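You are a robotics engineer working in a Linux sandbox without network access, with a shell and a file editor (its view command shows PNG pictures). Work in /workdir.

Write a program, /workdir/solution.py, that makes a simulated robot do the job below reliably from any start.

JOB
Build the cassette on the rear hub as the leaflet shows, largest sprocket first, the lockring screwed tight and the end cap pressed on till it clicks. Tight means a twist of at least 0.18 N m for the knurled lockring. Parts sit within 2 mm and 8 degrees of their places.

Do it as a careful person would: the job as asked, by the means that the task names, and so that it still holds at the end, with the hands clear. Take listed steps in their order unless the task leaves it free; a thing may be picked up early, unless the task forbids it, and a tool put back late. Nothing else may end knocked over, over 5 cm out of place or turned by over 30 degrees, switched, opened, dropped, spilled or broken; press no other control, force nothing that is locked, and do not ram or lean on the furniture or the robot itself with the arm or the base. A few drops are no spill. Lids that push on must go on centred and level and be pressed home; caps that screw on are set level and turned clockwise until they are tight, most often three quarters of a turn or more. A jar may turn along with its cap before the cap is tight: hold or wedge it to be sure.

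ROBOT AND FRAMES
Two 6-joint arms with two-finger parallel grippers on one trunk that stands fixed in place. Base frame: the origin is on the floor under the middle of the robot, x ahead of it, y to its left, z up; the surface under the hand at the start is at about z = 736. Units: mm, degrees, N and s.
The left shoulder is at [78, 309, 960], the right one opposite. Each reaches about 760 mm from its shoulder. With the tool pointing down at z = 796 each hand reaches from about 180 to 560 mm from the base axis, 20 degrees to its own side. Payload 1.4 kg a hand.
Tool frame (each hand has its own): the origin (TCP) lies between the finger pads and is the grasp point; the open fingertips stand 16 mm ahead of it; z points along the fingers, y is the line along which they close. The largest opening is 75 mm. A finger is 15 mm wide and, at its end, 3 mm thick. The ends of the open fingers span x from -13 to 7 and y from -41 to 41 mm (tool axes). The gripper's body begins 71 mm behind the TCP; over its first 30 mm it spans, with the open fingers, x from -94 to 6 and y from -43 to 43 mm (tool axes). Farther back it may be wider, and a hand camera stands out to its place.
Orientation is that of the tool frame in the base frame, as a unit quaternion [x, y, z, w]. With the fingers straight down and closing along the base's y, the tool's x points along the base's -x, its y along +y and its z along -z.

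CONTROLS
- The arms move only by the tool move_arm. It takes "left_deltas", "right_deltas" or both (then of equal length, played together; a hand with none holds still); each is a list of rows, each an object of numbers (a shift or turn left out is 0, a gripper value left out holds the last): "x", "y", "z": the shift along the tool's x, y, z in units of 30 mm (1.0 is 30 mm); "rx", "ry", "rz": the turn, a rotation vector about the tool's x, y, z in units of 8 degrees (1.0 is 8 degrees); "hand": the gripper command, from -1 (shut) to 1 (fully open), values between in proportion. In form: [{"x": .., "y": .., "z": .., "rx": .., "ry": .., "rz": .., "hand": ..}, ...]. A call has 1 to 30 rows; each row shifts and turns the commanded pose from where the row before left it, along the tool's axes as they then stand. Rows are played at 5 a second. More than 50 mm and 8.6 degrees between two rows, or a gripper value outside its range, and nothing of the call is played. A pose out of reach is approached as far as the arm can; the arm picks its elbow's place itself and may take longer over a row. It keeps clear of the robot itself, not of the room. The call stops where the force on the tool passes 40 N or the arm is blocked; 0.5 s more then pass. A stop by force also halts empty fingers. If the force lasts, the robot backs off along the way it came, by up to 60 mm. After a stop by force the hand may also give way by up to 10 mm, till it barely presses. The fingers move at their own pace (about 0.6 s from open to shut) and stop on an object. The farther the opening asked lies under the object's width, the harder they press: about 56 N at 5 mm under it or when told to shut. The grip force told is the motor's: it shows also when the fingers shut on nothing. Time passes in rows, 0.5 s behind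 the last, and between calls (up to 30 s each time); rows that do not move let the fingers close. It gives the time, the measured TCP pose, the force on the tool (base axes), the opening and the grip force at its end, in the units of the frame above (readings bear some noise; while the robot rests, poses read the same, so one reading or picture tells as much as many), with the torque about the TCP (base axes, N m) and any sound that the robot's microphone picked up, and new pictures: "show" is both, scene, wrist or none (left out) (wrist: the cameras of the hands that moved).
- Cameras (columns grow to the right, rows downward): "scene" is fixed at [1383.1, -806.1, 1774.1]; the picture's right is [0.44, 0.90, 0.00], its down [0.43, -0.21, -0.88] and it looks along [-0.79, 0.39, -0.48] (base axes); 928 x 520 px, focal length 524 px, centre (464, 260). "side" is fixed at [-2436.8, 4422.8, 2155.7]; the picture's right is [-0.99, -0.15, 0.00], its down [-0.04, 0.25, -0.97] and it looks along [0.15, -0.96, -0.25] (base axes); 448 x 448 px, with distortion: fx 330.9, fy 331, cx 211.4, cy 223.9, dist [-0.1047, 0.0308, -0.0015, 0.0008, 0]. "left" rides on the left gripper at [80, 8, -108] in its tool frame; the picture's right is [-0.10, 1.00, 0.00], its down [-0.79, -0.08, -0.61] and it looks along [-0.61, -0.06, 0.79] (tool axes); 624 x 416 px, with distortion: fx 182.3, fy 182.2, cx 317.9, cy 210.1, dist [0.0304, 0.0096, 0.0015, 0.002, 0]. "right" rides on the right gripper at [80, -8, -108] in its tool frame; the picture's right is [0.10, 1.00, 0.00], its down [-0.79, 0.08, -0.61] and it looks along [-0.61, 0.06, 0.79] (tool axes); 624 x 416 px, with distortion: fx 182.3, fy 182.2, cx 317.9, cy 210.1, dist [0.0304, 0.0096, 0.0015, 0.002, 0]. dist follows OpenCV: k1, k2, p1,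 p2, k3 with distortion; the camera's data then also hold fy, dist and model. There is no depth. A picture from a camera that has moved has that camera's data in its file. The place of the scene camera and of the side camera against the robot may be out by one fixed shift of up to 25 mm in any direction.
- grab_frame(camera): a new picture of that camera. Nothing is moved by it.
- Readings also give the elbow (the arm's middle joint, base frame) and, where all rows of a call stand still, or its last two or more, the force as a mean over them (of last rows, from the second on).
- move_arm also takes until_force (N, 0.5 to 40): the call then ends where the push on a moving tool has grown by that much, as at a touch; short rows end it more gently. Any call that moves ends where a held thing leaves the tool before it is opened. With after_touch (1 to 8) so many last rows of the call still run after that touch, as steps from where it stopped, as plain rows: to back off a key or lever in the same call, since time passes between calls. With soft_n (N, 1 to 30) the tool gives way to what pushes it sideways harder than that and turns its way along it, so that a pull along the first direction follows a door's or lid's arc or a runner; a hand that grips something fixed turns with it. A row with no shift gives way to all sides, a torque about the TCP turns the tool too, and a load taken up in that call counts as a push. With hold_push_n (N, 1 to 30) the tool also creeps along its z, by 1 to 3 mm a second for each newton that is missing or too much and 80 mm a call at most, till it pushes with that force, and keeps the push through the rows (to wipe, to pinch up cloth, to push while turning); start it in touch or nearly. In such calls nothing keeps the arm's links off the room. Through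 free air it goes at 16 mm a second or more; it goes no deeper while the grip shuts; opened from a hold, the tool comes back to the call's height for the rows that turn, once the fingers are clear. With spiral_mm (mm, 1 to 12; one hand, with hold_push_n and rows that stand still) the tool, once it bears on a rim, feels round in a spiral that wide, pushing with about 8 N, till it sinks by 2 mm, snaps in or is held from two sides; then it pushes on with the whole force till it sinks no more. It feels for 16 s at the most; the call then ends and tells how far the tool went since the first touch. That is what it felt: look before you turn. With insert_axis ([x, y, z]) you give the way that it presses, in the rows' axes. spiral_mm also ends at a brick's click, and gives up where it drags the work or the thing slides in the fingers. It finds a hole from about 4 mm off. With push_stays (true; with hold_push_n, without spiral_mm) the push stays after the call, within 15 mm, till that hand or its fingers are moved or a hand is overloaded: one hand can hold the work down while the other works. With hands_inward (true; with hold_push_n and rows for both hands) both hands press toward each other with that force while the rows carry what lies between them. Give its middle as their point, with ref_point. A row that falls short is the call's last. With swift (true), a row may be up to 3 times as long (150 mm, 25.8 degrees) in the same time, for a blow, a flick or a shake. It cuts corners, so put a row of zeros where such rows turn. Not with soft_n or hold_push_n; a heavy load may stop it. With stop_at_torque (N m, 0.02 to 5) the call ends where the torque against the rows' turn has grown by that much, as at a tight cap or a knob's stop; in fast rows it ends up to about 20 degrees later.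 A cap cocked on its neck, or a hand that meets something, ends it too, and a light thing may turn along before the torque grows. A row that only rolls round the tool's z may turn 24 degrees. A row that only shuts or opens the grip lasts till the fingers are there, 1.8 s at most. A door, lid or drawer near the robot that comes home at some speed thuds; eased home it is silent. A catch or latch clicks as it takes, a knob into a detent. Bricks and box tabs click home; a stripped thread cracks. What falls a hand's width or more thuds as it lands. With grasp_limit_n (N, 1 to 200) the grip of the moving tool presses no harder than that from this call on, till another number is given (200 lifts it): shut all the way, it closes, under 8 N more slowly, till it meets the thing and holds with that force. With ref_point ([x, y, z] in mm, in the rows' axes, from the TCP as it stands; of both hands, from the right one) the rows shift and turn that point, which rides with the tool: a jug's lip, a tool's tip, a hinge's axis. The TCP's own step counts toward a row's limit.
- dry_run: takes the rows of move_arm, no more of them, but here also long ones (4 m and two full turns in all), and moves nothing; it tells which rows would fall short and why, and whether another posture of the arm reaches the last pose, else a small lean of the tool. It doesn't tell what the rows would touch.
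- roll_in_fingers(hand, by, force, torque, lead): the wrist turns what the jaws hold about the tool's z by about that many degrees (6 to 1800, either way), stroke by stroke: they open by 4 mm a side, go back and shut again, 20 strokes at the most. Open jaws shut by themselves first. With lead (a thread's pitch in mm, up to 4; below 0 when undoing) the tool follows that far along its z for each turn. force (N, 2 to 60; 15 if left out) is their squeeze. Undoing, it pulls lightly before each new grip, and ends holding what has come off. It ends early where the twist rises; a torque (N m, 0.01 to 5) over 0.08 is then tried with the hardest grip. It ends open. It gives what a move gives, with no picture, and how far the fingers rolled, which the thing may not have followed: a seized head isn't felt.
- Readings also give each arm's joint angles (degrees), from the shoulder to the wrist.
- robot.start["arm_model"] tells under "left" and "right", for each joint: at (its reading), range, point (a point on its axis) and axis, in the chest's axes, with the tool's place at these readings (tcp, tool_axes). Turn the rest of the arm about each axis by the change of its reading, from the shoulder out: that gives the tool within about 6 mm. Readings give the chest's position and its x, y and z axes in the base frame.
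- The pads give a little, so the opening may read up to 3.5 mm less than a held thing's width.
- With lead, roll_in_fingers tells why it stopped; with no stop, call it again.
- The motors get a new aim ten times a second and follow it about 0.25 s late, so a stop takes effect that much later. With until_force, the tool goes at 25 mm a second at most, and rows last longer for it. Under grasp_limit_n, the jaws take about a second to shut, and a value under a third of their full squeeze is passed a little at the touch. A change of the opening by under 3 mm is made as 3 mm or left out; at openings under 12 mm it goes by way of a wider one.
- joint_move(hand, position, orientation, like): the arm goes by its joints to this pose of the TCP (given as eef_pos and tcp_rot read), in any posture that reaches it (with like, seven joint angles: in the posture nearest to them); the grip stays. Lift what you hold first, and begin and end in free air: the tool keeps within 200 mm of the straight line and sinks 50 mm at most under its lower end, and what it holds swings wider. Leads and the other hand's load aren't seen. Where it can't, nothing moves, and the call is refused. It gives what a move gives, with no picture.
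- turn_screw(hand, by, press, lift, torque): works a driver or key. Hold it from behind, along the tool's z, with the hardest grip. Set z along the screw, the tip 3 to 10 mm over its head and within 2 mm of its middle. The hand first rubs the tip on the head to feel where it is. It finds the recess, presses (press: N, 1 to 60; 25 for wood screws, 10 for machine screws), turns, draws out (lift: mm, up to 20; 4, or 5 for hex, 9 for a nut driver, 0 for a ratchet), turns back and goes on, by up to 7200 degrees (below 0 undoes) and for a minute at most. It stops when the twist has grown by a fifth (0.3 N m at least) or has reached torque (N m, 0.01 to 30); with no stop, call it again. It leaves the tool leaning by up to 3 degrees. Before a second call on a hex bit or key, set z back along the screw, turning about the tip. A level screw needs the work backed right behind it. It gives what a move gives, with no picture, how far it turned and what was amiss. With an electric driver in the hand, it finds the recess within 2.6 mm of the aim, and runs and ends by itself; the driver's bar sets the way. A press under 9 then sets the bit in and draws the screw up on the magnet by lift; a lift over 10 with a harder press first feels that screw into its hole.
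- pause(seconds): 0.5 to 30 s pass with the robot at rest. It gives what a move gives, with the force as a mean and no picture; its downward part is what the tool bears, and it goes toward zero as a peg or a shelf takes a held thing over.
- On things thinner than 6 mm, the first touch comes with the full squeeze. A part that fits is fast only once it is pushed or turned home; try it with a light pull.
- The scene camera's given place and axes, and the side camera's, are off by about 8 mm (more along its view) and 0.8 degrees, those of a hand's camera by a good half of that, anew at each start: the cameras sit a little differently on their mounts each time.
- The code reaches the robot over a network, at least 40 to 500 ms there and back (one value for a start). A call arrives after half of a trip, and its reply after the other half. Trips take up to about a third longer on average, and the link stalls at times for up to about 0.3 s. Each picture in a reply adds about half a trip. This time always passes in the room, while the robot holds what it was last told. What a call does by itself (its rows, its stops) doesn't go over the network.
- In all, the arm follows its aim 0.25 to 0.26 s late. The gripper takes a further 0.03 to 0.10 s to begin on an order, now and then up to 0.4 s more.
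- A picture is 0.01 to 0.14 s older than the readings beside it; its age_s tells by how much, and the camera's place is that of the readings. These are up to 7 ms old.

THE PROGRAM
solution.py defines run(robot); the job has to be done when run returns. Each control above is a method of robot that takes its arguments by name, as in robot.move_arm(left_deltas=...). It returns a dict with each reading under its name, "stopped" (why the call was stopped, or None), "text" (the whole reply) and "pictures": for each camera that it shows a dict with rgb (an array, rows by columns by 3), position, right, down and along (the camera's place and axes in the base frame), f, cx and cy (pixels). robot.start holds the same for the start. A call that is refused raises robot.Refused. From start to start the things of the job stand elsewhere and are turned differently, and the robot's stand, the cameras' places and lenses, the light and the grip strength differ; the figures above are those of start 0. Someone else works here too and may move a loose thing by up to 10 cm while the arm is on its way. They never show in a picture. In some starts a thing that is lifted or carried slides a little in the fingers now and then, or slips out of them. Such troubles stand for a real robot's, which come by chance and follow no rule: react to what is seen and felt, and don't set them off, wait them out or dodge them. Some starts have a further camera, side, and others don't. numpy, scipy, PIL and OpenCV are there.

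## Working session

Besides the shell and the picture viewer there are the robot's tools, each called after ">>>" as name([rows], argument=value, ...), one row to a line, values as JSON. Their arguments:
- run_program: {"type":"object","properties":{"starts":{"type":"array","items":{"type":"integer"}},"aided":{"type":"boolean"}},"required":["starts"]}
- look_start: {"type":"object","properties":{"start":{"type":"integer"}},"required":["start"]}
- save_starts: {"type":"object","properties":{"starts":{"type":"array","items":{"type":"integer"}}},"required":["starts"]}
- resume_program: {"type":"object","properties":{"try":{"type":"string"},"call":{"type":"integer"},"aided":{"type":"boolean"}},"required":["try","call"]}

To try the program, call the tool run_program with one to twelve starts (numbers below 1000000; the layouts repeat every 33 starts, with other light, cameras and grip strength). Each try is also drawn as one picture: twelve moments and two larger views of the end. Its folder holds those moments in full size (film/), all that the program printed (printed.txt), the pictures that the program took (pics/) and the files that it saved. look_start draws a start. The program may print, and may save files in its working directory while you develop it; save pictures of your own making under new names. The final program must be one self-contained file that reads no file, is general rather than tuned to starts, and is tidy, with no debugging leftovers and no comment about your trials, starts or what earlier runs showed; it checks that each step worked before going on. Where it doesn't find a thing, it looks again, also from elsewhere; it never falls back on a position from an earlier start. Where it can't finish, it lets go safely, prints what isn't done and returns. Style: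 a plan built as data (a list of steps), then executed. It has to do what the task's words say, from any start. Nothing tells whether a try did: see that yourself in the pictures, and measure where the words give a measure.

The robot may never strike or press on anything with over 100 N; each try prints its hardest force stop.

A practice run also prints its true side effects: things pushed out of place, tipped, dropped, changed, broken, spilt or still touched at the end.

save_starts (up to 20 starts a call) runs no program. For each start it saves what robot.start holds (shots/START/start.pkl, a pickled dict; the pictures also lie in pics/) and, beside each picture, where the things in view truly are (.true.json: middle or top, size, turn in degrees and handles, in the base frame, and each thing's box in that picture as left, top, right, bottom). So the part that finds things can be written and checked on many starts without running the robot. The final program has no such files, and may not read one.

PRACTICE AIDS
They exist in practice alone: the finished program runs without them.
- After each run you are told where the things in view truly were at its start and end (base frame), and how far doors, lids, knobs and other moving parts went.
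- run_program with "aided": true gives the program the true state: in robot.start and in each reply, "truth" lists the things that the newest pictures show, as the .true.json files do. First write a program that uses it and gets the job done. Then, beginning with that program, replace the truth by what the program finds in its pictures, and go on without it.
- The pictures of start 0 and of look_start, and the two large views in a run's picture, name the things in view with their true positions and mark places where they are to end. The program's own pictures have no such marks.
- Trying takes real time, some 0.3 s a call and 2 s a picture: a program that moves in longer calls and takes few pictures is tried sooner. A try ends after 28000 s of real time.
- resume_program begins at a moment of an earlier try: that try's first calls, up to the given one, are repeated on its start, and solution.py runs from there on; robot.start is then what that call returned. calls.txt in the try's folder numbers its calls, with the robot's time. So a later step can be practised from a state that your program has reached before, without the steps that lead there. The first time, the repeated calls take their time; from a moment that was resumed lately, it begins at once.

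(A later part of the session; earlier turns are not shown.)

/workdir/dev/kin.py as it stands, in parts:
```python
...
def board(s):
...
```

```bash
cd /workdir; sed -n 1,420p src/p5.py
```

```text
# ------------------------------------------------------------------- the job

TRIES = 5
TILTS = sorted(range(0, 46, 5), key=lambda tilt: abs(tilt - 16))
OVER = 186.0        # height at which parts are brought over the axle
CARRY = 40.0        # height at which parts are carried over the board
GOOD_PART = 0.5
STROKE = 45.0       # the lockring is turned from this many degrees one side to as many the other
TIGHT = 0.35        # N m beyond the drag of the joints; much more would turn the stand along


class Grasp:
    """A hand's hold on a part, with the fingertips reaching by depth under the pinched line.

    The grip is the part's pose in the tool frame; yaw is how it is to be turned on the hub.
    """

    def __init__(self, arm, part, pinch, tilt, depth, yaw):
        self.arm, self.part, self.width, self.depth, self.yaw = arm, part, pinch.width, depth, yaw
        sin, cos = np.sin(np.radians(tilt)), np.cos(np.radians(tilt))
        end = min(11, depth / (sin + 1e-6))
        slant = (depth - end * sin) / (sin + cos)
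        pad = Pose(FINGERTIP - np.array([end + slant, 0, depth / cos + slant]) / 2)
        self.planned = pad @ Pose(pinch.middle, pointing(pinch.heading, tilt)).inverse()
        self.grip = self.taken = self.planned

    def at(self, place, turned=0.0):
        """The hand's pose that holds the part level at a place.  Only a small swing is made up for."""
        swing = (self.grip - self.planned)[4]
        grip = self.grip + np.r_[0, 0, 0, 0, np.clip(swing, -5, 5) - swing, 0]
        return Pose(place, turn((self.yaw + turned) * UP)) @ grip.inverse()

    def at_hub(self, height, turned=0.0):
        return self.at(height * UP, turned)

    def arc(self, height, end):
        """Poses that turn the part about the hub's axis from where it is."""
        turned = self.turned
        return [self.at_hub(height, a) for a in np.linspace(turned, end, int(abs(end - turned) / 6) + 2)[1:]]

    @property
    def turned(self):
        return wrap((self.arm.hand @ self.grip).yaw - self.yaw)

    @property
    def height(self):
        return (self.arm.hand @ self.grip).p[2]

    @property
    def holds(self):
        return -3.7 < self.arm.gap - self.width < 1


def note(*a):
    pass


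class Job:
    def __init__(self, robot):
        self.robot, self.reply, self.heard = robot, robot.start, []
        self.arms = [Arm(self, side) for side in SIGN]
        self.parts, self.board, self.built = make_parts(), make_board(), [make_hub()]
        self.scene = self.board + self.built + list(self.parts.values())
        self.top, self.carried = SHOULDER, None

    def other(self, arm):
        return self.arms[arm is self.arms[0]]

    # ---- seeing

    def survey(self, arm):
        """Find the board, from several places if need be.  The first survey calibrates the camera."""
        posts = np.array([post.pose.p + POST_TOP * UP for post in self.board[1:]])
        picture = arm.picture()
        axes = Rotation.from_matrix(np.array([picture[name] for name in ("right", "down", "along")]).T)
        nominal = arm.reading.inverse() @ Pose(picture["position"], axes.as_matrix())
        shots = [] if arm.mount else [(picture, arm.gap)]
        arm.belief, arm.slack, arm.covariance = np.zeros(10), np.zeros(6), None
        for x, y, heading, tilt in ((330, 240, -15, 8), (400, 200, -25, 12), (290, 300, 0, 15), (380, 330, -40, 15)):
            arm.move(Pose((x, y * arm.sign, 1000), pointing(heading * arm.sign, tilt)))
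            picture = arm.picture()
            if shots:
                shots.append((picture, arm.gap))
                arm.mount, support = fit_mount(shots, nominal)
                note("mount", arm.side, support, arm.mount - nominal)
            view = View(picture, arm.reading @ arm.mount)
            view.cover(arm.reading, arm.gap)
            best = Fit(None, 0.0)
            for view.camera in find_board(view, posts, 765):
                for doubt in (spread(6, 1.5), spread(2, 0.5)):
                    view.camera, support = fit_camera(view, self.scene, view.camera.p * [0, 0.7, 0], doubt, self.built)
                if support > best.support:
                    best = Fit(view.camera, support)
            note("survey", arm.side, view, best.support)
            if best.support > 0.56:
                arm.learn(best.pose @ arm.mount.inverse())
                arm.move(self.rest(arm))
                return
        raise Failed("the board was not found")

    def look(self, arm, unsure=()):
        """Take a picture, and find from it where the hand truly is."""
        if arm.covariance is None:
            raise Failed("the board has not been found yet")
        other = self.other(arm)
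        for limit in (4, np.inf):
            hand = arm.hand
            view = View(arm.picture(), hand @ arm.mount)
            view.cover(hand, arm.gap)
            if (view.camera.inverse()(other.hand(GRIPPER_BODY))[:, 2] > 0).any():
                view.cover(other.hand, other.gap)
            for widen in (1.3, 3, 6):
                view.camera = hand @ arm.mount
                view.camera, support = fit_camera(view, self.scene, hand.p, widen * arm.doubt(), unsure)
                if support > GOOD_SCENE:
                    break
            seen = view.camera @ arm.mount.inverse()
            note("look", arm.side, view, support, seen - hand)
            if support > GOOD_SCENE and np.linalg.norm(seen.p - hand.p) < limit:
                arm.learn(seen)
                return view
            self.reply = self.robot.pause(seconds=0.5)
        raise Failed("the board is not where it was")

    def find_in_hand(self, grasp):
        """Look where a held part is; it may have slid or swung between the pads."""
        arm, part = grasp.arm, grasp.part
        if not grasp.holds:
            raise Failed(f"the {part.name} slipped out of the fingers")
        part.pose = arm.hand @ grasp.grip
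        views = [self.look(eye, [part]) for eye in (arm, self.other(arm))]
        expected, (x, y, z) = arm.hand @ grasp.taken, arm.hand.R.T
        modes = np.c_[np.r_[x, 0, 0, 0], np.r_[z, 0, 0, 0], bool(part.teeth) * np.r_[0, 0, 0, UP],
                      part.flat * np.r_[np.cross(UP, np.radians(y)) * part.height / 2, y]]
        play = 0.4 if part.teeth else 0.12
        fits = [fit_things(views, [part], expected, modes * sizes, self.scene)
                for sizes in ((play, play, 1, 0), (play / 2, play / 2, 1, 6), (3.5, 3.5, 2, 6))]
        surprises = (0, 0.02, 0.04 + 0.015 * np.linalg.norm(fits[2].pose.p - expected.p))
        best = np.argmax([found.support - surprise for found, surprise in zip(fits, surprises)])
        part.pose = fits[best].pose
        note("held", part, views, [f.support for f in fits], best, (part.pose - Pose(R=turn(part.pose.yaw * UP)))[:5],
             wrap(part.pose.yaw - 30, 60) * bool(part.teeth), "slip", arm.hand.inverse() @ part.pose - grasp.taken)
        grasp.grip = arm.hand.inverse() @ part.pose
        grasp.taken = Pose(grasp.taken.p, grasp.grip.R)
        return views

    def height_on_hub(self, part, expected):
        """Look how high a part sits on the hub."""
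        part.pose = Pose(expected * UP, turn(part.pose.yaw * UP))
        views = [self.look(arm, [part]) for arm in self.arms]
        found = fit_things(views, [part], part.pose, spread((0.3, 0.3, 2), (0.3, 0.3, bool(part.teeth))), self.scene)
        note("seated", part, views, found.support, found.pose - part.pose)
        if found.support < 0.4:
            raise Failed(f"the {part.name} is not to be seen on the hub")
        return found.pose.p[2]

    def find_hub(self):
        """The stand is loose on the board: look where it is, and keep the frame's origin on it."""
        views = [self.look(arm, self.built) for arm in self.arms]
        for places in ([HUB], itertools.product(range(-108, 109, 12), range(-108, 109, 12), [0])):
            found = best_of(fit_things(views, self.built, Pose(place), spread((4, 4, 0), (0, 0, 5)), self.scene)
                            for place in places)
            note("hub", views, found.support, found.pose)
            if found.support > GOOD_SCENE:
                break
        else:
            raise Failed("the hub was not found")
        if np.linalg.norm(found.pose - Pose()) > 2:
            for thing in self.scene:
                if thing not in self.built:
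                    thing.pose = found.pose.inverse() @ thing.pose
            for part in self.parts.values():
                part.post = found.pose.inverse()(part.post)
            for arm in self.arms:
                arm.reframe(found.pose)

    def look_down(self, place, height, part):
        """Two views of a place from above, by the hand on its side."""
        arm, views = self.arms[int(place[1] < 0)], []
        heading = arm.heading_to(place)
        for aside in (-40, 40):
            poses = [Pose(place + polar(aside, heading + 90, height + rise) + polar(ahead, heading), pointing(heading, tilt))
                     for rise, ahead, tilt in itertools.product((0, 50, 130), (10, -40, 50), TILTS)]
            usable = (pose for pose in poses if arm.margin(pose) > 12 and self.room(pose, FULL_GAP) > 15)
            self.travel(arm, next(usable, self.rest(arm)), FULL_GAP)
            views.append(self.look(arm, [part]))
        self.travel(arm, self.rest(arm))
        return views

    def fit_stray(self, views, part, guesses):
        """The best fit of a part in any pose near the guesses, leaving out where other parts lie."""
        others = np.array([other.pose.p for other in self.parts.values() if other not in self.built + [part]] + [HUB])
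        fits = [fit_things(views, [part], guess, spread(2.5, (5, 5, 8 * bool(part.teeth))), self.scene) for guess in guesses]
        note("fits", part, views, [round(f.support, 2) for f in fits])
        return best_of(found for found in fits if np.linalg.norm(others - found.pose.p, axis=1).min() > 8)

    def locate(self, part):
        """Find a part again: first round where it was last, then all over the board."""
        last = part.pose
        for place in [last.p] + [np.array([x, y, 0.0]) for y in (130, -130, 290, -290) for x in (-70, 70)]:
            views = self.look_down(place * [1, 1, 0], 200 if place[2] < 100 else 240, part)
            guesses = [last] + [Pose(p, last.R) for p in (part.post, self.top * UP, FREEHUB_TOP * UP)]
            found = self.fit_stray(views, part, guesses + list(likely_places(views, part, place, self.scene)))
            part.pose = found.pose or last
            note("stray", part, views, found.support, part.pose)
            if found.support > GOOD_PART:
                views = self.look_down(found.pose.p, 60, part)
                found = self.fit_stray(views, part, [found.pose])
                part.pose = found.pose or last
                note("close", part, views, found.support, part.pose)
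            if found.support > GOOD_PART:
                turns = [Pose(R=turn(angle * UP)) for angle in np.arange(0, 359, 360 / max(part.teeth, 1))]
                doubt = spread(0.5, (1, 1, bool(part.teeth)))
                fits = [fit_things(views, [part], found.pose @ turned, doubt, self.scene) for turned in turns]
                part.pose = best_of(fits).pose
                note("phase", part, views, [f.support for f in fits], part.pose)
                return
        part.pose = last
        raise Failed(f"the {part.name} was not found")

    # ---- planning

    def rest(self, arm):
        for x in range(-110, 0, 15):
            place = np.array([x, 215 * arm.sign, 200])
            pose = Pose(place, pointing(0.6 * arm.heading_to(place), 25))
            if arm.margin(pose) > 35:
                break
        return pose

    def room(self, hand, gap):
        """How far the gripper stays from the hub, its stand and the board."""
        centres, radii = gripper_balls(hand, gap)
        hub = np.maximum(np.hypot(*centres[:, :2].T) - 36, centres[:, 2] - AXLE_TOP)
        stand = np.linalg.norm(np.maximum(abs(centres) - STAND[2], 0), axis=1)
        return (np.minimum(np.minimum(hub, stand), centres[:, 2] + 5) - radii).min()

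    def finger_room(self, hand, grasp):
        """How far the fingers' ends stay from the stand, the posts and the other parts as they close."""
        ends = hand(np.concatenate(both_fingers(FINGER_END, grasp.width) + both_fingers(FINGER_END, grasp.width + 10)))
        discs = [(part.post, 19, 3) for part in self.parts.values() if part.flat or part is not grasp.part]
        discs += [(part.pose.p, part.radius, part.height) for part in self.parts.values()
                  if part not in self.built + [grasp.part]]
        apart = [np.maximum(np.hypot(*(ends - centre)[:, :2].T) - radius, ends[:, 2] - centre[2] - height)
                 for centre, radius, height in discs]
        return min(np.min(apart), (abs(ends) - STAND[2]).max(1).min())

    def plan_grasp(self, part, depth, place):
        """The most upright grasp that reaches both the part and the place to which it is to go."""
        options = []
        for arm, tilt, pinch in itertools.product(self.arms, TILTS, part.pinches()):
            axes, to_place = part.pose.R @ turn(pinch.heading * UP), arm.heading_to(place)
            off = wrap(bearing(axes[:, 0]) - arm.heading_to(part.pose.p))
            if abs(off) < 100 and min(arm.sign * part.pose.p[1], arm.sign * place[1]) > -60:
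                keyed = part.teeth and not place[:2].any()
                for yaw in np.arange(RIB_YAW, 360, RIB_PITCH) if keyed else [to_place - pinch.heading]:
                    cost = abs(tilt - min(15, 5 * depth)) + (off / 9) ** 2 + (wrap(pinch.heading + yaw - to_place) / 5) ** 2
                    options.append((cost + (50 * axes[2, 1]) ** 2, arm, pinch, tilt, yaw))
        options.sort(key=lambda option: option[0])
        for demand, (_, arm, pinch, tilt, yaw) in itertools.product((1, 0.3), options):
            grasp = Grasp(arm, part, pinch, tilt, depth, yaw)
            pick, put = part.pose @ grasp.grip.inverse(), grasp.at(place)
            if ((part.near(HUB, 15) or self.room(pick, pinch.width + 10) > 10 * demand)
                    and arm.margin(put) > 25 * demand and self.finger_room(pick, grasp) > demand
                    and min(map(arm.margin, (pick, pick.raised(45), put.raised(45)))) > 12 * demand):
                note("grasp", part.name, arm.side, "tilt", tilt)
                return grasp
        raise Failed(f"no way to take the {part.name}")

    def plan_turning(self, part):
        """The most upright grasp with which a whole stroke can be turned at the hub."""
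        for tilt, arm in itertools.product(range(15, 56, 5), self.arms):
            grasp = Grasp(arm, part, part.pinches()[0], tilt, 3.5, arm.heading_to(HUB) + 9)
            if min(arm.margin(grasp.at_hub(self.top + 14, turned)) for turned in (-STROKE - 18, STROKE)) > 12:
                note("grasp", part.name, arm.side, "tilt", tilt)
                return grasp
        raise Failed(f"no way to turn the {part.name}")

    def route(self, grasp, start, goal):
        """Hand poses that carry a part from one pose to another: low, and round the other parts."""
        if start.p[2] > goal.p[2]:
            return self.route(grasp, goal, start)[::-1]
        grid = itertools.product((-120, -95, -55, -5, 40, 90), grasp.arm.sign * np.arange(-25, 250, 45), [CARRY])
        ways = np.array([[start.p, via, stage, (*stage[:2], goal.p[2]), goal.p]
                         for via, stage in itertools.product(grid, repeat=2)])
        legs = np.diff(ways, axis=1)
        points = ways[:, :-1] + np.linspace(0.05, 0.95, 10)[:, None, None, None] * legs
        risk = np.ones(points.shape[:-1])
        below = [(self.built[0], 62, 2)] + [(post, 19, 0.5) for post in self.board[1:]]
        below += [(part, part.radius, 3) for part in self.parts.values() if part not in self.built + [grasp.part]]
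        for thing, radius, weight in below:
            apart = np.linalg.norm((points - thing.pose.p)[..., :2], axis=-1) - radius - grasp.part.radius
            risk += weight * np.clip(0.5 - apart / 16, 0, 1)
        risk *= points[..., 2] * np.linalg.norm(legs, axis=-1)
        turns = [turn(share * (goal - start)[3:]) @ start.R for share in (0, 0.5, 1, 1, 1)]
        ends = [pose @ grasp.grip.inverse() for pose in (start, goal)]
        room = min([9] + [self.room(hand, grasp.width) for hand in ends]) - 1
        margin = min([9] + [grasp.arm.margin(hand) for hand in ends]) - 1
        for way in ways[np.argsort(risk.sum((0, 2)))]:
            hands = [Pose(p, R) @ grasp.grip.inverse() for p, R in zip(way, turns)]
            passed = (pose for a, b in zip(hands, hands[1:]) for pose in between(a, b, 40, 20))
            if all(self.room(pose, grasp.width) > room and grasp.arm.margin(pose) > margin for pose in passed):
                note("route", way[1:3, :2])
                return hands
        raise Failed(f"no way to carry the {grasp.part.name}")

    def route_to(self, grasp, place):
        """The route from over where a part is to over a place."""
        start, goal = (np.r_[p[:2], max(CARRY, p[2] + 20) if p[2] < 90 else OVER] for p in (grasp.part.pose.p, place))
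        return self.route(grasp, Pose(start, turn(grasp.part.pose.yaw * UP)), grasp.at(goal) @ grasp.grip)

    def watch(self, eye, hands, gap):
        """Bring a hand's camera to where it sees the hub's top from the side of the working hand."""
        target, best = FREEHUB_TOP * UP, (np.inf, None)
        balls = [gripper_balls(hand, gap) for hand in hands]
        centres, radii = (np.concatenate(column) for column in zip(*balls))
        first = bearing(-hands[0].R[:, 0])
        options = itertools.product(range(20, 91, 10), (160, 180, 210, 240), (30, 42), (10, 20, 30, 40))
        for azimuth, distance, aside, tilt in options:
            cost = distance / abs(np.sin(np.radians(azimuth * eye.sign + first))) + tilt / 2 - aside / 2
            if cost >= best[0]:
                continue
            axes = pointing((aside - azimuth) * eye.sign, tilt)
            camera = target - polar(0.93 * distance, -azimuth * eye.sign, -0.37 * distance)
            pose = Pose(camera - axes @ eye.mount.p, axes)
            own, own_radii = gripper_balls(pose, 20)
            apart = np.linalg.norm(own[:, None] - centres, axis=2) - own_radii[:, None] - radii
            if apart.min() > 22 and self.room(pose, 20) > 25 and eye.margin(pose) > 12:
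                best = (cost, pose, azimuth, distance, aside, tilt)
        note("watch", best[0], best[2:])
        self.travel(eye, best[1] or self.rest(eye), 20)

    # ---- handling

    def travel(self, arm, goal, gap=None):
        """Move an empty hand: straight, or high over the hub where that is in the way."""
        way = [arm.hand, goal]
        if min(self.room(pose, max(arm.gap, gap or 0)) for pose in between(*way, 20, 20)) < 8:
            way[1:1] = [pose.raised(max(0, 200 - pose.p[2])) for pose in way]
        arm.move(*way[1:], gap=gap)

    def take_hold(self, grasp):
        """Close the fingers on a part.  If it lies flat on a surface, their tips go down on that."""
        arm, part, gap, depth = grasp.arm, grasp.part, grasp.width + 10, grasp.depth
        self.travel(arm, (part.pose @ grasp.grip.inverse()).raised(45), gap)
        view = self.look(arm, [part])
        found = fit_things([view], [part], part.pose, spread((1, 1, 0), (0, 0, 2 * bool(part.teeth))), self.scene)
        note("onpost", part, [view], found.support, found.pose - part.pose)
        if found.support < GOOD_PART:
            raise Failed(f"the {part.name} is not where it was")
        part.pose = found.pose
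        pick, press = part.pose @ grasp.grip.inverse(), 3 * (depth < 2)
        arm.move(pick.raised(depth + 6), step=15)
        self.look(arm)
        arm.settle(pick.raised(depth + 6), (0.7, 0.7, 1.5), 3)
        for _ in range(4):
            arm.move(pick.raised(press), step=4)
            arm.settle(pick.raised(press), 0.9)
            if press:
                arm.push(pick.raised(-press), step=2)
            arm.open(0)
            self.look(arm)
            off = arm.hand.p - pick.p
            note("closed", arm.gap, grasp.width, arm.read("grip_force"), arm.hand - pick)
            if grasp.holds and np.linalg.norm(off) < 1 + depth / 4 + press:
                grasp.grip = arm.hand.inverse() @ part.pose
                grasp.grip.p[1] = grasp.planned.p[1]
                self.carried, grasp.taken = grasp, grasp.grip
                return
            arm.open(gap)
        raise Failed(f"the {part.name} could not be gripped")

    def carry(self, grasp, route):
        grasp.arm.move(grasp.arm.hand.raised(10))
        grasp.arm.move(*route, step=30)

    def fetch(self, part, depth):
        """Bring a part over the axle, with the fingertips that deep under the line of the grip."""
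        grasp = self.plan_grasp(part, depth, FREEHUB_TOP * UP)
        route = self.route_to(grasp, FREEHUB_TOP * UP)
        self.travel(grasp.arm, self.rest(grasp.arm))
        self.watch(self.other(grasp.arm), route[::-1] + [route[-1].raised(-70)], grasp.width + 10)
        self.take_hold(grasp)
        self.carry(grasp, route)
        views = self.find_in_hand(grasp)
        hub = fit_things(views, self.built, Pose(), spread((1, 1, 0), 0), self.scene)
        note("hubseen", hub.support, hub.pose.p)
        if hub.support < 0.4 or np.linalg.norm(hub.pose.p) > 2:
            raise Failed("the hub is not where it was")
        return grasp

    def put_back(self, grasp):
        """Lay a held part on its post."""
        arm, part = grasp.arm, grasp.part
        grasp.yaw += max(range(-60, 61, 15), key=lambda a: min(25, arm.margin(grasp.at(part.post, a))) - abs(a) / 20)
        self.carry(grasp, self.route_to(grasp, part.post))
        for height in (16, 5 if part.flat else 12):
            self.look(arm, [part])
            arm.settle(grasp.at(part.post + height * UP), (0.5, 0.5, 1.5))
        arm.push(grasp.at(part.post), step=2)
        self.let_go(grasp, 40)

    def tidy(self, part):
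        """Pick up a flat part that has gone astray, and lay it on the nearest free post."""
        free = [other.post for other in self.built[1:] + [part]]
        part.post = min(free, key=lambda post: np.linalg.norm(post - part.pose.p))
        height = part.height / 2 + part.radius * np.sin(np.radians(part.pose.lean)) * (part.pose.lean > 5)
        grasp = self.plan_grasp(part, 4 if part.near(HUB, 15) else min(4, height), part.post)
        self.take_hold(grasp)
        self.put_back(grasp)

    def start_on_shaft(self, grasp, mouth, low, offset):
        """Try to get a held part onto the shaft that it meets at the height mouth.

        The offset varies what is seen least well: a sprocket's turn, or a ring's distance.
        """
        arm, part = grasp.arm, grasp.part
        arm.move(grasp.at_hub(mouth + 4), step=15)
        for _ in range(3):
            arm.settle(grasp.at_hub(mouth + 3), (0.5, 0.5, 2), 4)
```

```bash
cd /workdir; sed -n '421,$p' src/p5.py
```

```text
            self.find_in_hand(grasp)
            if np.hypot(*part.pose.p[:2]) < 0.8 and abs(grasp.turned) < 1:
                break
        aside = np.r_[arm.hand.R[:, 1], 0, 0, 0]
        ahead, around = np.r_[np.cross(aside[:3], UP), 0, 0, 0], np.r_[0, 0, 0, UP]
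        wanted = offset * (3 * around if part.teeth else ahead)
        loops = [2 * np.cos(a) * ahead + np.sin(a) * aside + 2 * np.sin(1.5 * a) * around for a in np.arange(2, 14)]
        nudge = -0.5 * ahead
        for attempt, wiggle in enumerate(([], [], loops)):
            middle = grasp.at_hub(low - 1) + (wanted + nudge)
            arm.push(*[middle + twist for twist in wiggle], middle, step=1.5)
            self.find_in_hand(grasp)
            note("entry", attempt, part.pose.p, low)
            if grasp.height < max(mouth - 2.3, low + 0.6) and np.hypot(*part.pose.p[:2]) < 2 + abs(offset):
                return True
            # A hand that is held up gives way forward as well.
            nudge = 0.5 * (wanted - (part.pose - Pose())) * [1, 1, 0, 0, 0, 0] - 0.4 * (grasp.height - low) * ahead
        return False

    def thread(self, grasp, mouth, release):
        """Put a held part on the shaft, and bring it down to the height release."""
        low = max(release, mouth - 4)
        if not any(self.start_on_shaft(grasp, mouth, low, offset) for offset in (0, 0, -1, 1, -2)):
            raise Failed(f"the {grasp.part.name} does not go on")
        if release < low:
            grasp.arm.push(grasp.arm.hand.raised(release - grasp.height), step=4, until_force=15)

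    def let_go(self, grasp, rise):
        grasp.arm.open(grasp.width + 10)
        if self.carried:
            self.carried, grasp.part.pose = None, grasp.arm.hand @ grasp.grip
        grasp.arm.move(grasp.arm.hand.raised(rise))

    def regrip(self, grasp):
        """Swing back and take the lockring anew, with the fingertips clear of the teeth under it."""
        arm, part = grasp.arm, grasp.part
        arm.move(*grasp.arc(self.top + 9, STROKE))
        part.pose.p[2] = self.height_on_hub(part, part.pose.p[2])
        low, high = self.top + 2.6, part.pose.p[2] + part.height - 1.8
        goal = grasp.at_hub(0, STROKE)
        goal = goal.raised((low + high) / 2 - goal(FINGERTIP)[2])
        for _ in range(5):
            arm.move(goal, step=2)
            arm.settle(goal, (1.5, 1.5, (high - low) / 3))
            arm.open(0)
            note("regrip", low, arm.hand(FINGERTIP)[2], high)
            if grasp.holds and low < arm.hand(FINGERTIP)[2] < high:
                return
            self.let_go(grasp, 4)
        raise Failed("the lockring could not be gripped")

    def twist(self, grasp, drag):
        """Turn the lockring by one stroke; tell whether it got tight.  Free strokes add to drag."""
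        arm, height = grasp.arm, grasp.height
        path = grasp.arc(height - 1.5, -STROKE) + [grasp.at_hub(height + 1, -STROKE)]
        if not arm.push(*path, stop_at_torque=0.25):
            drag.append(arm.read("moment")[2])
            return False
        twists = []
        for turned in grasp.turned - np.arange(3, 19, 3):
            arm.push(grasp.at_hub(height + 1, turned))
            twists.append(arm.read("moment")[2] - np.median(drag))
            if sum(twist > TIGHT for twist in twists) == 2:
                break
        note("twists", twists, np.median(drag))
        return sorted(twists)[-2] > 0.7 * TIGHT

    # ---- the steps of the plan

    def stack(self, part):
        if not (part.near(HUB, 3) and part.pose.p[2] < self.top + 1.5):
            if not part.near(part.post, 6):
                self.tidy(part)
                self.locate(part)
            grasp = self.fetch(part, np.clip(FREEHUB_TOP - self.top + part.height / 2 - 2.5, 3.5, 7))
            fingertips = -grasp.grip.inverse()(FINGERTIP)[2]
            self.thread(grasp, FREEHUB_TOP, self.top + max(0, fingertips - 3 * bool(part.teeth)))
            self.let_go(grasp, OVER - grasp.height)
        if self.height_on_hub(part, self.top) > self.top + 1.5:
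            raise Failed(f"the {part.name} did not go all the way down")
        self.built.append(part)
        self.top += part.height

    def screw_on(self, part):
        if not part.near(HUB, 3):
            grasp = self.fetch(part, 3.5)
            self.thread(grasp, AXLE_TOP + 5, self.top + 4)
            self.let_go(grasp, OVER - grasp.height)
        grasp, drag = self.plan_turning(part), [0.1]
        self.withdraw()
        grasp.arm.move(grasp.at_hub(AXLE_TOP + 12), gap=grasp.width + 10)
        self.look(grasp.arm)
        grasp.arm.move(grasp.at_hub(self.top + 14), step=10)
        for _ in range(25):
            self.regrip(grasp)
            tight = self.twist(grasp, drag)
            grasp.arm.open(grasp.width + 10)
            if tight:
                break
        self.withdraw()
        self.find_hub()
        if self.height_on_hub(part, self.top) > self.top + 1.7 or not tight:
            raise Failed("the lockring is not tight on the sprockets")
        self.built.append(part)

    def press_on(self, part):
        if part.near(HUB, 3):
            grasp = self.plan_grasp(part, 6, part.pose.p)
            self.take_hold(grasp)
        else:
            grasp, self.heard = self.fetch(part, 6), []
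            self.thread(grasp, AXLE_TOP, CAP_SEAT + 2)
        arm, lean = grasp.arm, np.zeros(6)
        for depth in range(3, 60, 4):
            goal = grasp.at_hub(CAP_SEAT - depth)
            stopped = arm.push(goal + lean, step=2)
            lean[3:] += 0.4 * (goal - arm.hand)[3:]
            clicked = any("snap" in sound or "click" in sound for sound in self.heard)
            if clicked or stopped or arm.read("ft_force")[2] > 34:
                break
        arm.push(grasp.at_hub(CAP_SEAT), step=6)
        self.let_go(grasp, 30)
        if self.height_on_hub(part, CAP_SEAT) > CAP_SEAT + 2 or not clicked:
            raise Failed("the end cap did not click home")
        self.built.append(part)

    # ---- carrying out the plan

    def withdraw(self):
        """Put down what is held, and take both hands clear of the work."""
        grasp = self.carried
        if grasp:
            grasp.part.pose = grasp.arm.hand @ grasp.grip
            if grasp.holds and not (grasp.part.near(HUB, 3) and grasp.height < self.top + 5):
                self.put_back(grasp)
            else:
                self.let_go(grasp, 5)
        for arm in sorted(self.arms, key=lambda arm: np.hypot(*arm.hand.p[:2])):
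            if arm.read("grip_force") > 5:
                arm.open(arm.gap + 12)
            if arm.hand.p[2] < 60:
                arm.move(arm.hand.raised(45))
            self.travel(arm, self.rest(arm))

    def take_stock(self, part):
        """Find out afresh how things stand."""
        if all(arm.covariance is not None for arm in self.arms):
            self.withdraw()
        for arm in self.arms:
            try:
                self.look(arm, self.built + [part])
            except Failed:
                self.survey(arm)
        self.find_hub()

    def do(self, step, first):
        part = self.parts[step.part]
        for attempt in range(TRIES):
            try:
                if first or attempt:
                    self.take_stock(part)
                if attempt:
                    self.locate(part)
                return getattr(self, step.action)(part)
            except (Failed, self.robot.Refused) as trouble:
                print(f"{step.part}, try {attempt + 1}: {trouble}")
                note("!!", trouble)
        raise Failed(f"the {step.part} could not be fitted")


def run(robot):
    job = Job(robot)
    try:
        for step in PLAN:
            job.do(step, first=step is PLAN[0])
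    except Failed as trouble:
        missing = [step.part for step in PLAN if job.parts[step.part] not in job.built]
        print(f"Stopped: {trouble}.  Not done: {', '.join(missing)}.")
    else:
        print("The cassette is built, the lockring is tight and the end cap has clicked on.")
    for _ in range(TRIES):
        try:
            return job.withdraw()
        except (Failed, robot.Refused) as trouble:
            print(f"Clearing the hands: {trouble}")
```

```bash
cd /workdir/dev; ls; cat build.py tail.py ed.py st.py tplan.py; cat sv.py dv.py
```

```text
D.json
__pycache__
ba.py
base0.py
build.py
calf.py
cals.py
cs.py
dv.py
e1.py
e2.py
e3.py
e4.py
e5.py
e6.py
e7.py
ed.py
em.py
en.py
hl.py
id.py
kin.py
kin0.py
lm.py
mont.py
pl.py
reach.py
st.py
sv.py
t1.py
t10.py
t11.py
t12.py
t13.py
t14.py
t15.py
t16.py
t2.py
t3.py
t4.py
t5.py
t6.py
t7.py
t8.py
t9.py
tail.py
tplan.py
views.pkl
vis0.py
vis1.py
x_dry.py
x_id.py
x_id2.py
x_l.py
x_th.py
import sys,glob
src=''.join(open(f).read() for f in sorted(glob.glob('/workdir/src/p[0-9].py')))
a=sys.argv[1:]
if a[:1]!=['final']:
    first,last=(int(a[0]),int(a[1])) if a else (0,16)
    state=glob.glob(f'/workdir/runs/{a[2]}/state{first}.pkl')[0] if len(a)>2 else None
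    src+=open('/workdir/dev/tail.py').read()+f'FIRST,LAST,STATE={first},{last},{state!r}\n'
    for f in a[3:]: src+=open(f).read()
open('/workdir/solution.py','w').write(src); compile(src,'s','exec')


# ======================= development tail
import pickle as _pk, os as _os, time as _time, traceback as _tb
cv2.setNumThreads(1)
np.set_printoptions(precision=2, suppress=True, linewidth=250)
class _Dev:
    log = None; n = 0; calls = 0; truth = None; job = None
def _fmt(x):
    if isinstance(x, View): return '#%d' % x.id
    if isinstance(x, Part): return x.name
    if isinstance(x, Pose): return str(x - Pose())
    if isinstance(x, (float, np.floating)): return '%.2f' % x
    if isinstance(x, (list, tuple)): return '(' + ','.join(_fmt(y) for y in x) + ')'
    if isinstance(x, np.ndarray): return '[' + ' '.join('%.1f' % y for y in x.ravel()) + ']'
    return str(x)
def _w(s):
    with open('log.txt', 'a') as f: f.write(s + '\n')
def note(*a):
    extra = ''
    if a[0] in ('seated', 'press', 'hub') and _Dev.truth and _Dev.job.top > 141:
        extra = ' ' + ' '.join('%s%s/%d/%d' % (t['name'][:4], [int(x) for x in t['centre']], t['yaw'], t['tilt']) for t in _Dev.truth if t['centre'][2] > 850 and t['name'][:4] in ('elev', 'knur', 'axle')).replace(', ', ',')
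    _w(' '.join(_fmt(x) for x in a) + extra)
    views = [x for x in a if isinstance(x, View)] + [y for x in a if isinstance(x, list) for y in x if isinstance(y, View)]
    job = _Dev.job
    if views and job:
        part = next((x.name for x in a if isinstance(x, Part)), None)
        rec = dict(tag=a[0], text=' '.join(_fmt(x) for x in a), part=part, views=[(v.id, v.camera.p, v.camera.R, np.packbits(v.covered)) for v in views],
                   poses={n: (p.pose.p, p.pose.R) for n, p in job.parts.items()}, truth=_Dev.truth, board=(job.board[0].pose.p, job.board[0].pose.R),
                   hands={r.side: (r.hand.p, r.hand.R, r.gap) for r in job.arms})
        with open('notes.pkl', 'ab') as f: _pk.dump(rec, f)
_vinit = View.__init__
def _vi(self, picture, camera):
    _vinit(self, picture, camera); self.id = picture.get('id', -1)
View.__init__ = _vi
_jinit = Job.__init__
def _ji(self, robot):
    _jinit(self, robot); _Dev.job = self
Job.__init__ = _ji
class _Robot:
    def __init__(s, r): s.r = r; s.start = r.start; s.Refused = r.Refused
    def __getattr__(s, name):
        def call(**k):
            o = getattr(s.r, name)(**k); _Dev.calls += 1
            for c, p in (o.get('pictures') or {}).items():
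                p['id'] = _Dev.n; _os.makedirs('raw', exist_ok=True)
                _pk.dump({**p, 'rgb': cv2.imencode('.png', p['rgb'])[1], 'cam': c}, open('raw/%d.pkl' % _Dev.n, 'wb')); _Dev.n += 1
                _Dev.truth = o.get('truth')
            if name != 'grab_frame':
                h = 'left' if 'left_deltas' in k or k.get('hand') == 'left' else 'right'; rows = k.get(h + '_deltas', [])
                extra = [l for l in o['text'].split('\n') if not l.startswith(('left_', 'right_', 'time', 'chest', 'left joints', 'right joints')) and l.strip()]
                _w('   c%d t%.0f %s %dr %s p%s F%s M%s g%.1f/%.0f %s %s' % (_Dev.calls, o['time'], h[0], len(rows), {a: b for a, b in k.items() if 'deltas' not in a} or '',
                   _fmt(np.array(o[h + '_eef_pos'])), _fmt(np.array(o[h + '_ft_force'])), o[h + '_moment'], o[h + '_finger_gap'], o[h + '_grip_force'], o['stopped'] or '', ' '.join(extra)[:300]))
            return o
        return call
def _save(job, k):
    _pk.dump(dict(calls=_Dev.calls, top=job.top, board=(job.board[0].pose.p, job.board[0].pose.R), poses={n: (p.pose.p, p.pose.R) for n, p in job.parts.items()},
                  arms=[(a.belief, a.slack, a.covariance, a.mount.p, a.mount.R) for a in job.arms]), open('state%d.pkl' % k, 'wb'))
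    _w('== step %d %s after call %d cpu %.0f' % (k, PLAN0[k].part if k < 16 else '', _Dev.calls, _time.process_time()))
def _load(job, path):
    d = _pk.load(open(path, 'rb')); job.top = d['top']; _Dev.calls = d['calls']
    for n, v in d['poses'].items(): job.parts[n].pose = Pose(*v)
    job.built += [job.parts[s.part] for s in PLAN0[:FIRST]]
    for t in job.board: t.pose = Pose(*d.get('board', ())) @ t.pose
    if 'board' not in d:
        job.top = SHOULDER
        for p in job.built[1:]: p.pose.p[2] = job.top; job.top += p.height
    for a, v in zip(job.arms, d['arms']): a.belief, a.slack, a.covariance = v[:3]; a.mount = Pose(*v[3:])
PLAN0 = list(PLAN)
def _wrapstep(name):
    f = getattr(Job, name)
    def g(self, part):
        k = [s.part for s in PLAN0].index(part.name)
        if not _os.path.exists('state%d.pkl' % k): _save(self, k)
        try: return f(self, part)
        except Exception as e:
            _w('!! %r' % e + ('' if isinstance(e, Failed) else _tb.format_exc())); raise
    setattr(Job, name, g)
for _n in ('stack', 'screw_on', 'press_on'): _wrapstep(_n)
_run = run
def run(robot):
    PLAN[:] = PLAN0[FIRST:LAST]
    if STATE:
        _sv = Job.survey
        def sv(self, arm):
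            if arm is self.arms[1]: _load(self, STATE); Job.survey = _sv
        Job.survey = sv
    try: _run(_Robot(robot))
    except Exception as e:
        _w('!!! %r' % e + ('' if isinstance(e, Failed) else _tb.format_exc()))
        _save(_Dev.job, 99); _snap(_Dev.job)
def _snap(job):
    try:
        for a in job.arms:
            if a.hand.p[2] < 215 and (a.read('grip_force') < 5 or a.gap < 5): a.move(a.hand.raised(215 - a.hand.p[2]))
        for a in job.arms:
            if a.read('grip_force') > 5 and a.gap > 5: continue
            a.move(job.rest(a)); job.look(a)
            for y in (110, 260):
                a.move(Pose((-10, y * a.sign, 190 if y < 150 else 120), pointing(0, 10))); job.look(a)
            a.move(job.rest(a))
    except Exception as e: _w('snap %r' % e)
def sub(f,*pairs):
    f='/workdir/src/'+f+'.py' if '/' not in f else f; s=open(f).read()
    for a,b in zip(pairs[::2],pairs[1::2]):
        if isinstance(a,tuple):
            i=s.index(a[0]); j=s.index(a[1],i+1) if a[1] else len(s); s=s[:i]+b+s[j:]
        else:
            assert s.count(a)==1,(s.count(a),a); s=s.replace(a,b)
    open(f,'w').write(s)
import sys,re,glob,numpy as np
for d in sorted(sum((glob.glob('/workdir/runs/%03d_*'%int(a)) for a in sys.argv[1:]),[])):
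    L=open(d+'/log.txt').read().split('\n');steps=[];big=[];t=0
    for l in L:
        m=re.match(r'   c\d+ t(\d+)',l)
        if m: t=int(m[1])
        if l.startswith('==') and 'step 99' not in l: steps.append([t,0,0,0])
        if l.startswith('held'):
            steps[-1][1]+=1;s=np.array(re.search(r'slip \[(.*?)\]',l)[1].split(),float)
            if np.linalg.norm(s[:3])>2 or np.linalg.norm(s[3:])>2.5: big.append(l[5:130])
        if ' 13r ' in l and 'torque' not in l and prev.startswith('held'): steps[-1][2]+=1
        if l.startswith('closed'): steps[-1][3]+=1
        prev=l
    def mn(tag,k):
        v=[float(re.search(r'#\d+\)? (\d\.\d\d)',l)[1]) for l in L if l.startswith(tag)];return min(v) if v else None
    se=[float(re.search(r'\[(.*?)\]',l)[1].split()[2]) for l in L if l.startswith('seated s') or l.startswith('seated t')] or [0]
    print(d[14:],'t',t,'n',len(steps),'min',mn('look',3),mn('onpost',0),mn('seated',0),mn('hub',0),'dz',min(se),max(se),' '.join('%d'%s[1]+'w'*s[2]+'c'*(s[3]-1) for s in steps),'regrips',sum(l.startswith('regrip') for l in L))
    for l in big[:3]: print('     ',l)
    for l in [l for l in L if l.startswith(('!! ','twists','snap','note:')) or (l.startswith('   c') and not re.search(r'g[0-9.]*/\d+ *$',l) and 'torque grew' not in l)][:6]: print('    >',re.sub(r' M\[.*?\]','',l.strip())[:150])
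from dv import *
class R: pass
log=[];T=[]
import dv; dv.note=lambda *a: log.append(a)
Arm.move=lambda self,*p,**k: None
B=[trueboard(s) for s in range(33)];print('yaw',min(b.yaw for b in B),max(b.yaw for b in B),'z',min(b.p[2] for b in B),max(b.p[2] for b in B))
def one(b):
    r=R();r.start=pickle.load(open(f'/workdir/shots/0/start.pkl','rb'));job=Job(r)
    for a in job.arms: a.belief[:4]=b;a.mount=readpose(r.start,a.side).inverse()@picpose(r.start["pictures"][a.side])
    out=[];fail=[]
    for st in PLAN:
        part=job.parts[st.part];log.clear()
        try:
            g=job.plan_grasp(part,7,FREEHUB_TOP*UP);over=g.at_hub(AXLE_TOP+24)
            ro=job.route_to(g,FREEHUB_TOP*UP);job.watch(job.other(g.arm),ro[::-1]+[over.raised(-70)],g.width+10)
            out.append((log[0][4],not log[-1][2]))
            if st.part=='lockring': job.plan_turning(part)
        except Failed as e: fail.append(str(e)[10:])
        job.built.append(part)
    return f"{b} {min(o[0] for o in out)}-{max(o[0] for o in out)} X{sum(o[1] for o in out)} {fail or ''}"
from multiprocessing import Pool
print(*Pool().map(one,[(x,y,z,w) for x,z in((365,760),(450,750),(540,745)) for y in(-120,20,165) for w in(-8,8)]),sep=' | ')
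from dv import *
# sv.py run cols scale w h overlay(0 none,1 part,2 all) ids...
d=rundir(sys.argv[1]);cols,sc,w,h,ov=int(sys.argv[2]),float(sys.argv[3]),int(sys.argv[4]),int(sys.argv[5]),int(sys.argv[6]);N=notes(d);ims=[]
for a in sys.argv[7:]:
    if ':' in a: d=rundir(a);N=notes(d);continue
    i=int(a);ns=[n for n in N if i in[v[0] for v in n['views']]]
    if not ns: ims.append(draw(View(rawpic(d,i),Pose()),[],sc,(312-w//2,208-h//2,312+w//2,208+h//2),text=a));continue
    n=ns[-1];vs,part,scene=restore(d,n);v=[v for v in vs if v.id==i][0];sets=[]
    if ov>1: sets.append((v.visible_edges([t for t in scene if t is not part],scene),(0,255,255)))
    if ov and part: sets.append((v.visible_edges([part],scene),(0,255,0)))
    ims.append(draw(v,sets,sc,(0,0,624,416) if w>600 else around(v,part.pose.p if part else [0,0,140],w,h),text=f"{i} {n['tag']} {n['part']}"))
mont(ims,cols)
import sys,pickle,time,json,glob,os
for f in sorted(glob.glob('/workdir/src/p[0-9].py')): exec(compile(open(f).read(),f,'exec'))
np.set_printoptions(precision=2,suppress=True,linewidth=200)
def draw(view,sets,sc=3,crop=(0,0,624,416),g=.7,text='',mask=False):
    rgb=view.rgb.copy()
    if mask: rgb[view.covered>0,1]//=2
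    rgb=np.pad(rgb[::-1,::-1,::-1],((200,200),(200,200),(0,0)))
    im=rgb[crop[1]+200:crop[3]+200,crop[0]+200:crop[2]+200]
    im=cv2.resize(im,None,fx=sc,fy=sc,interpolation=cv2.INTER_CUBIC); im=(255*(im/255.)**g).astype(np.uint8)
    for P,col in sets:
        for u in ((np.array([623,415])-view.project(P[:,:3])-crop[:2]+.5)*sc-.5):
            if np.abs(u).max()<5000: cv2.circle(im,(int(u[0]*8),int(u[1]*8)),6,col,-1,cv2.LINE_AA,3)
    cv2.putText(im,text,(3,14),0,.5,(0,255,255))
    return im
def around(view,p,w,h):
    u=np.clip(np.array([623,415])-view.project(np.array(p,float)),0,[623,415]).astype(int); return (u[0]-w//2,u[1]-h//2,u[0]+w//2,u[1]+h//2)
def mont(ims,cols,out='/workdir/v/a.png'):
    ims=list(ims)
    while len(ims)%cols: ims.append(ims[0]*0)
    cv2.imwrite(out,np.vstack([np.hstack(ims[i:i+cols]) for i in range(0,len(ims),cols)]))
def trueboard(s):
    import kin
    o,R,y=kin.board(s); return Pose(o,R)
def picpose(p): return Pose(p['position'],Rotation.from_matrix(np.array([p['right'],p['down'],p['along']]).T).as_matrix())
def readpose(r,h): return Pose(r[h+'_eef_pos'],Rotation.from_quat(r[h+'_tcp_rot']).as_matrix())
def rundir(r): return sorted(glob.glob(f'/workdir/runs/{r}' if 'start' in r else '/workdir/runs/%03d_start%s'%(int(r.split(':')[0]),(r+':*').split(':')[1])))[0]
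def notes(d):
    f=open(d+'/notes.pkl','rb');out=[]
    try:
        while 1: out.append(pickle.load(f))
    except EOFError: return out
def rawpic(d,i):
    p=pickle.load(open(f'{d}/raw/{i}.pkl','rb'));p['rgb']=cv2.imdecode(p['rgb'],1);return p
_P=make_parts();_F=None
def restore(d,n,parts=_P,fx=_F):
    for k,v in n['poses'].items(): parts[k].pose=Pose(*v)
    vs=[];fx=make_board()
    for t in fx: t.pose=Pose(*n.get('board',()))@t.pose
    fx=[make_hub()]+fx
    for i,p,R,cov in n['views']:
        v=View(rawpic(d,i),Pose(p,R));v.covered=np.unpackbits(cov).reshape(416,624);v.id=i;vs.append(v)
    return vs,parts.get(n['part']),fx+list(parts.values())
```

View /workdir/start0/pics/000_scene.png

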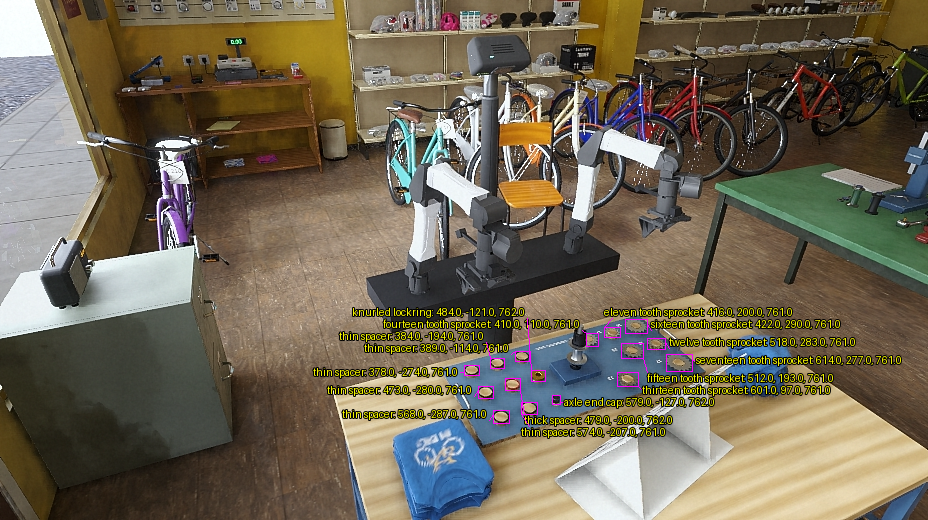

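```bash
cd /workdir/dev; ls ../shots | tr '\n' ' '; cat kin.py | head -60; nproc; free -g | head -2; df -h /workdir | tail -1
```

```text
0 1 10 11 12 13 14 15 16 17 18 19 2 20 21 22 23 24 25 26 27 28 29 3 30 31 32 4 5 6 7 8 9 import numpy as np, json
from base0 import *
# own joint convention: all about +z / +y / +x / +z at the reference posture
PT=np.array([[0,0,0],[20,0,0],[20,0,264],[265,0,324],[304.5,0,250],[265,0,214.7]],float)
AX=np.array([[0,0,1],[0,1,0],[0,1,0],[0,1,0],[-1,0,0],[0,0,-1]],float)
TCP=np.array([221,0,83.7]); Q0=np.array([0,0,90,90,90,0.])
LO=np.array([-148,-88,2,-88,2,-118.]);HI=np.array([148,118,175,88,178,118.])
SG={'right':np.ones(6),'left':np.array([-1,1,1,1,-1,-1.])}
def rod(a,t):
    K=np.array([[0,-a[2],a[1]],[a[2],0,-a[0]],[-a[1],a[0],0]]); return np.eye(3)+np.sin(t)*K+(1-np.cos(t))*K@K
def fk(h,q,jac=False):
    R=np.eye(3);t=SH[h].copy();ps=[];ax=[]
    for i in range(6):
        a=AX[i]*SG[h][i]; ps.append(R@PT[i]+t); ax.append(R@a)
        r=rod(a,np.radians(q[i]-Q0[i])); t=t+R@(PT[i]-r@PT[i]); R=R@r
    p=R@TCP+t
    if not jac: return p,R@DOWN
    ax=np.array(ax);J=np.vstack([np.cross(ax,p-np.array(ps)).T*np.pi/180,ax.T])
    return p,R@DOWN,J
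def ik(h,p,R,q=None):
    q=np.array([SG[h][0]*az(h,p),35,70,45,90,0.]) if q is None else np.array(q,float)
    for i in range(60):
        p1,R1,J=fk(h,q,True); e=np.r_[p-p1,vec(R@R1.T)]
        if np.abs(e).max()<1e-3: return q
        W=np.array([1,1,1,4,4,4.]);Jw=J*W[:,None]
        d=np.linalg.solve(Jw.T@Jw+0.01*np.eye(6),Jw.T@(e*W)); q=q+d*min(1,15/np.abs(d).max()); q[2]=max(q[2],15)
    return None
def jq(L,h): return np.delete(np.array(L[h+'_joint angles'],float),2)
PARTS={'thick':(-10,-195),'17':(92,290),'16':(-100,290),'15':(-4,200),'14':(-100,110),'13':(92,110),'12':(-4,290),'11':(-100,200),'lock':(-10,-115),'cap':(85,-115),'s1':(-105,-115),'s2':(-105,-195),'s3':(-105,-275),'s4':(-10,-275),'s5':(85,-275),'s6':(85,-195)}
NM={'thick':'thick','seven':'17','sixte':'16','fifte':'15','fourt':'14','thirt':'13','twelv':'12','eleve':'11','knurl':'lock','axle ':'cap'}
def board(s):
    T=json.load(open(f'/workdir/shots/{s%33}/pics/000_scene.true.json'))['things']
    a=np.array([PARTS[NM[t['name'][:5]]] for t in T if t['name'][:5] in NM],float);b=np.array([t['centre'][:2] for t in T if t['name'][:5] in NM])
    ac=a-a.mean(0);bc=b-b.mean(0); y=np.degrees(np.arctan2((ac[:,0]*bc[:,1]-ac[:,1]*bc[:,0]).sum(),(ac*bc).sum()))
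    R=rv([0,0,y]); o=b.mean(0)-R[:2,:2]@a.mean(0)
    off={'thick':2.25,'thin ':1.5,'seven':0.9,'knurl':2.6,'axle ':2.9}
    z=np.mean([np.mean([t['centre'][2]-off[k] for t in T if t['name'][:5]==k]) for k in off])-12
    return np.r_[o,z],R,y
2
               total        used        free      shared  buff/cache   available
Mem:               3           0           3           0           0           3
/dev/vda        252G  6.7G   75G   9% /
```

```bash
cd /workdir/dev; OMP_NUM_THREADS=1 python -c "
import kin
for s in range(33):
    o,R,y=kin.board(s); print(s,o.round(0),round(y,1),end=' | ')
"
```

```text
0 [502.  -6. 748.] -3.9 | 1 [493.  30. 760.] -5.5 | 2 [437.  94. 743.] 6.7 | 3 [441. 128. 748.] 6.5 | 4 [505. -79. 752.] -6.0 | 5 [402.  84. 755.] 3.9 | 6 [422. 149. 747.] 5.9 | 7 [407.  74. 756.] 2.7 | 8 [508.  18. 748.] -2.1 | 9 [481.  93. 753.] 5.7 | 10 [490.  73. 749.] -2.9 | 11 [474.  54. 754.] -2.6 | 12 [436. 152. 753.] 5.2 | 13 [ 504. -107.  753.] -5.0 | 14 [481.  72. 747.] -5.5 | 15 [496. 127. 759.] 5.9 | 16 [476.  44. 750.] 6.9 | 17 [491.  52. 755.] -1.5 | 18 [489.  30. 762.] -5.9 | 19 [471.  30. 754.] 2.7 | 20 [463.  28. 751.] 4.3 | 21 [428. -57. 748.] -5.8 | 22 [437.  51. 755.] 5.8 | 23 [410.  72. 753.] 3.8 | 24 [525.  17. 761.] -4.7 | 25 [493.   5. 745.] -2.6 | 26 [394.  83. 744.] 4.6 | 27 [394.  47. 757.] 2.8 | 28 [485. -80. 759.] -4.3 | 29 [475.  67. 743.] -3.1 | 30 [510. -68. 762.] -3.0 | 31 [476.  53. 760.] -3.9 | 32 [476. -23. 757.] 0.0 | 
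```

>>> save_starts(starts=[48,81,114,147,180,213,39,72,105,138])

```text
shots/48: start.pkl, pics/000_scene.true.json, pics/000_right.true.json, pics/000_left.true.json, pics/000_side.true.json
shots/81: start.pkl, pics/000_scene.true.json, pics/000_right.true.json, pics/000_left.true.json, pics/000_side.true.json
shots/114: start.pkl, pics/000_scene.true.json, pics/000_right.true.json, pics/000_left.true.json, pics/000_side.true.json
shots/147: start.pkl, pics/000_scene.true.json, pics/000_right.true.json, pics/000_left.true.json, pics/000_side.true.json
shots/180: start.pkl, pics/000_scene.true.json, pics/000_right.true.json, pics/000_left.true.json, pics/000_side.true.json
shots/213: start.pkl, pics/000_scene.true.json, pics/000_right.true.json, pics/000_left.true.json, pics/000_side.true.json
shots/39: start.pkl, pics/000_scene.true.json, pics/000_right.true.json, pics/000_left.true.json, pics/000_side.true.json
shots/72: start.pkl, pics/000_scene.true.json, pics/000_right.true.json, pics/000_left.true.json, pics/000_side.true.json
shots/105: start.pkl, pics/000_scene.true.json, pics/000_right.true.json, pics/000_left.true.json, pics/000_side.true.json
shots/138: start.pkl, pics/000_scene.true.json, pics/000_right.true.json, pics/000_left.true.json, pics/000_side.true.json
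```

```bash
cd /workdir/dev; sed -i "s#shots/{s%33}/pics#shots/{s if __import__(\"os\").path.exists(\"/workdir/shots/\"+str(s)) else s%33}/pics#" kin.py; OMP_NUM_THREADS=1 python -c "
import kin
for s in [15,48, 81, 114, 147, 180, 213, 6,39, 72, 105, 138]:
    o,R,y=kin.board(s); print(s,o.round(0),round(y,1),end=' | ')
"
```

```text
15 [496. 127. 759.] 5.9 | 48 [496. 127. 759.] 5.9 | 81 [496. 127. 754.] 5.9 | 114 [496. 127. 747.] 5.9 | 147 [496. 127. 743.] 5.9 | 180 [496. 127. 749.] 5.9 | 213 [496. 127. 747.] 5.9 | 6 [422. 149. 747.] 5.9 | 39 [372. 144. 744.] 5.9 | 72 [422. 149. 762.] 5.9 | 105 [372. 144. 743.] 5.9 | 138 [372. 144. 744.] 5.9 | 
```

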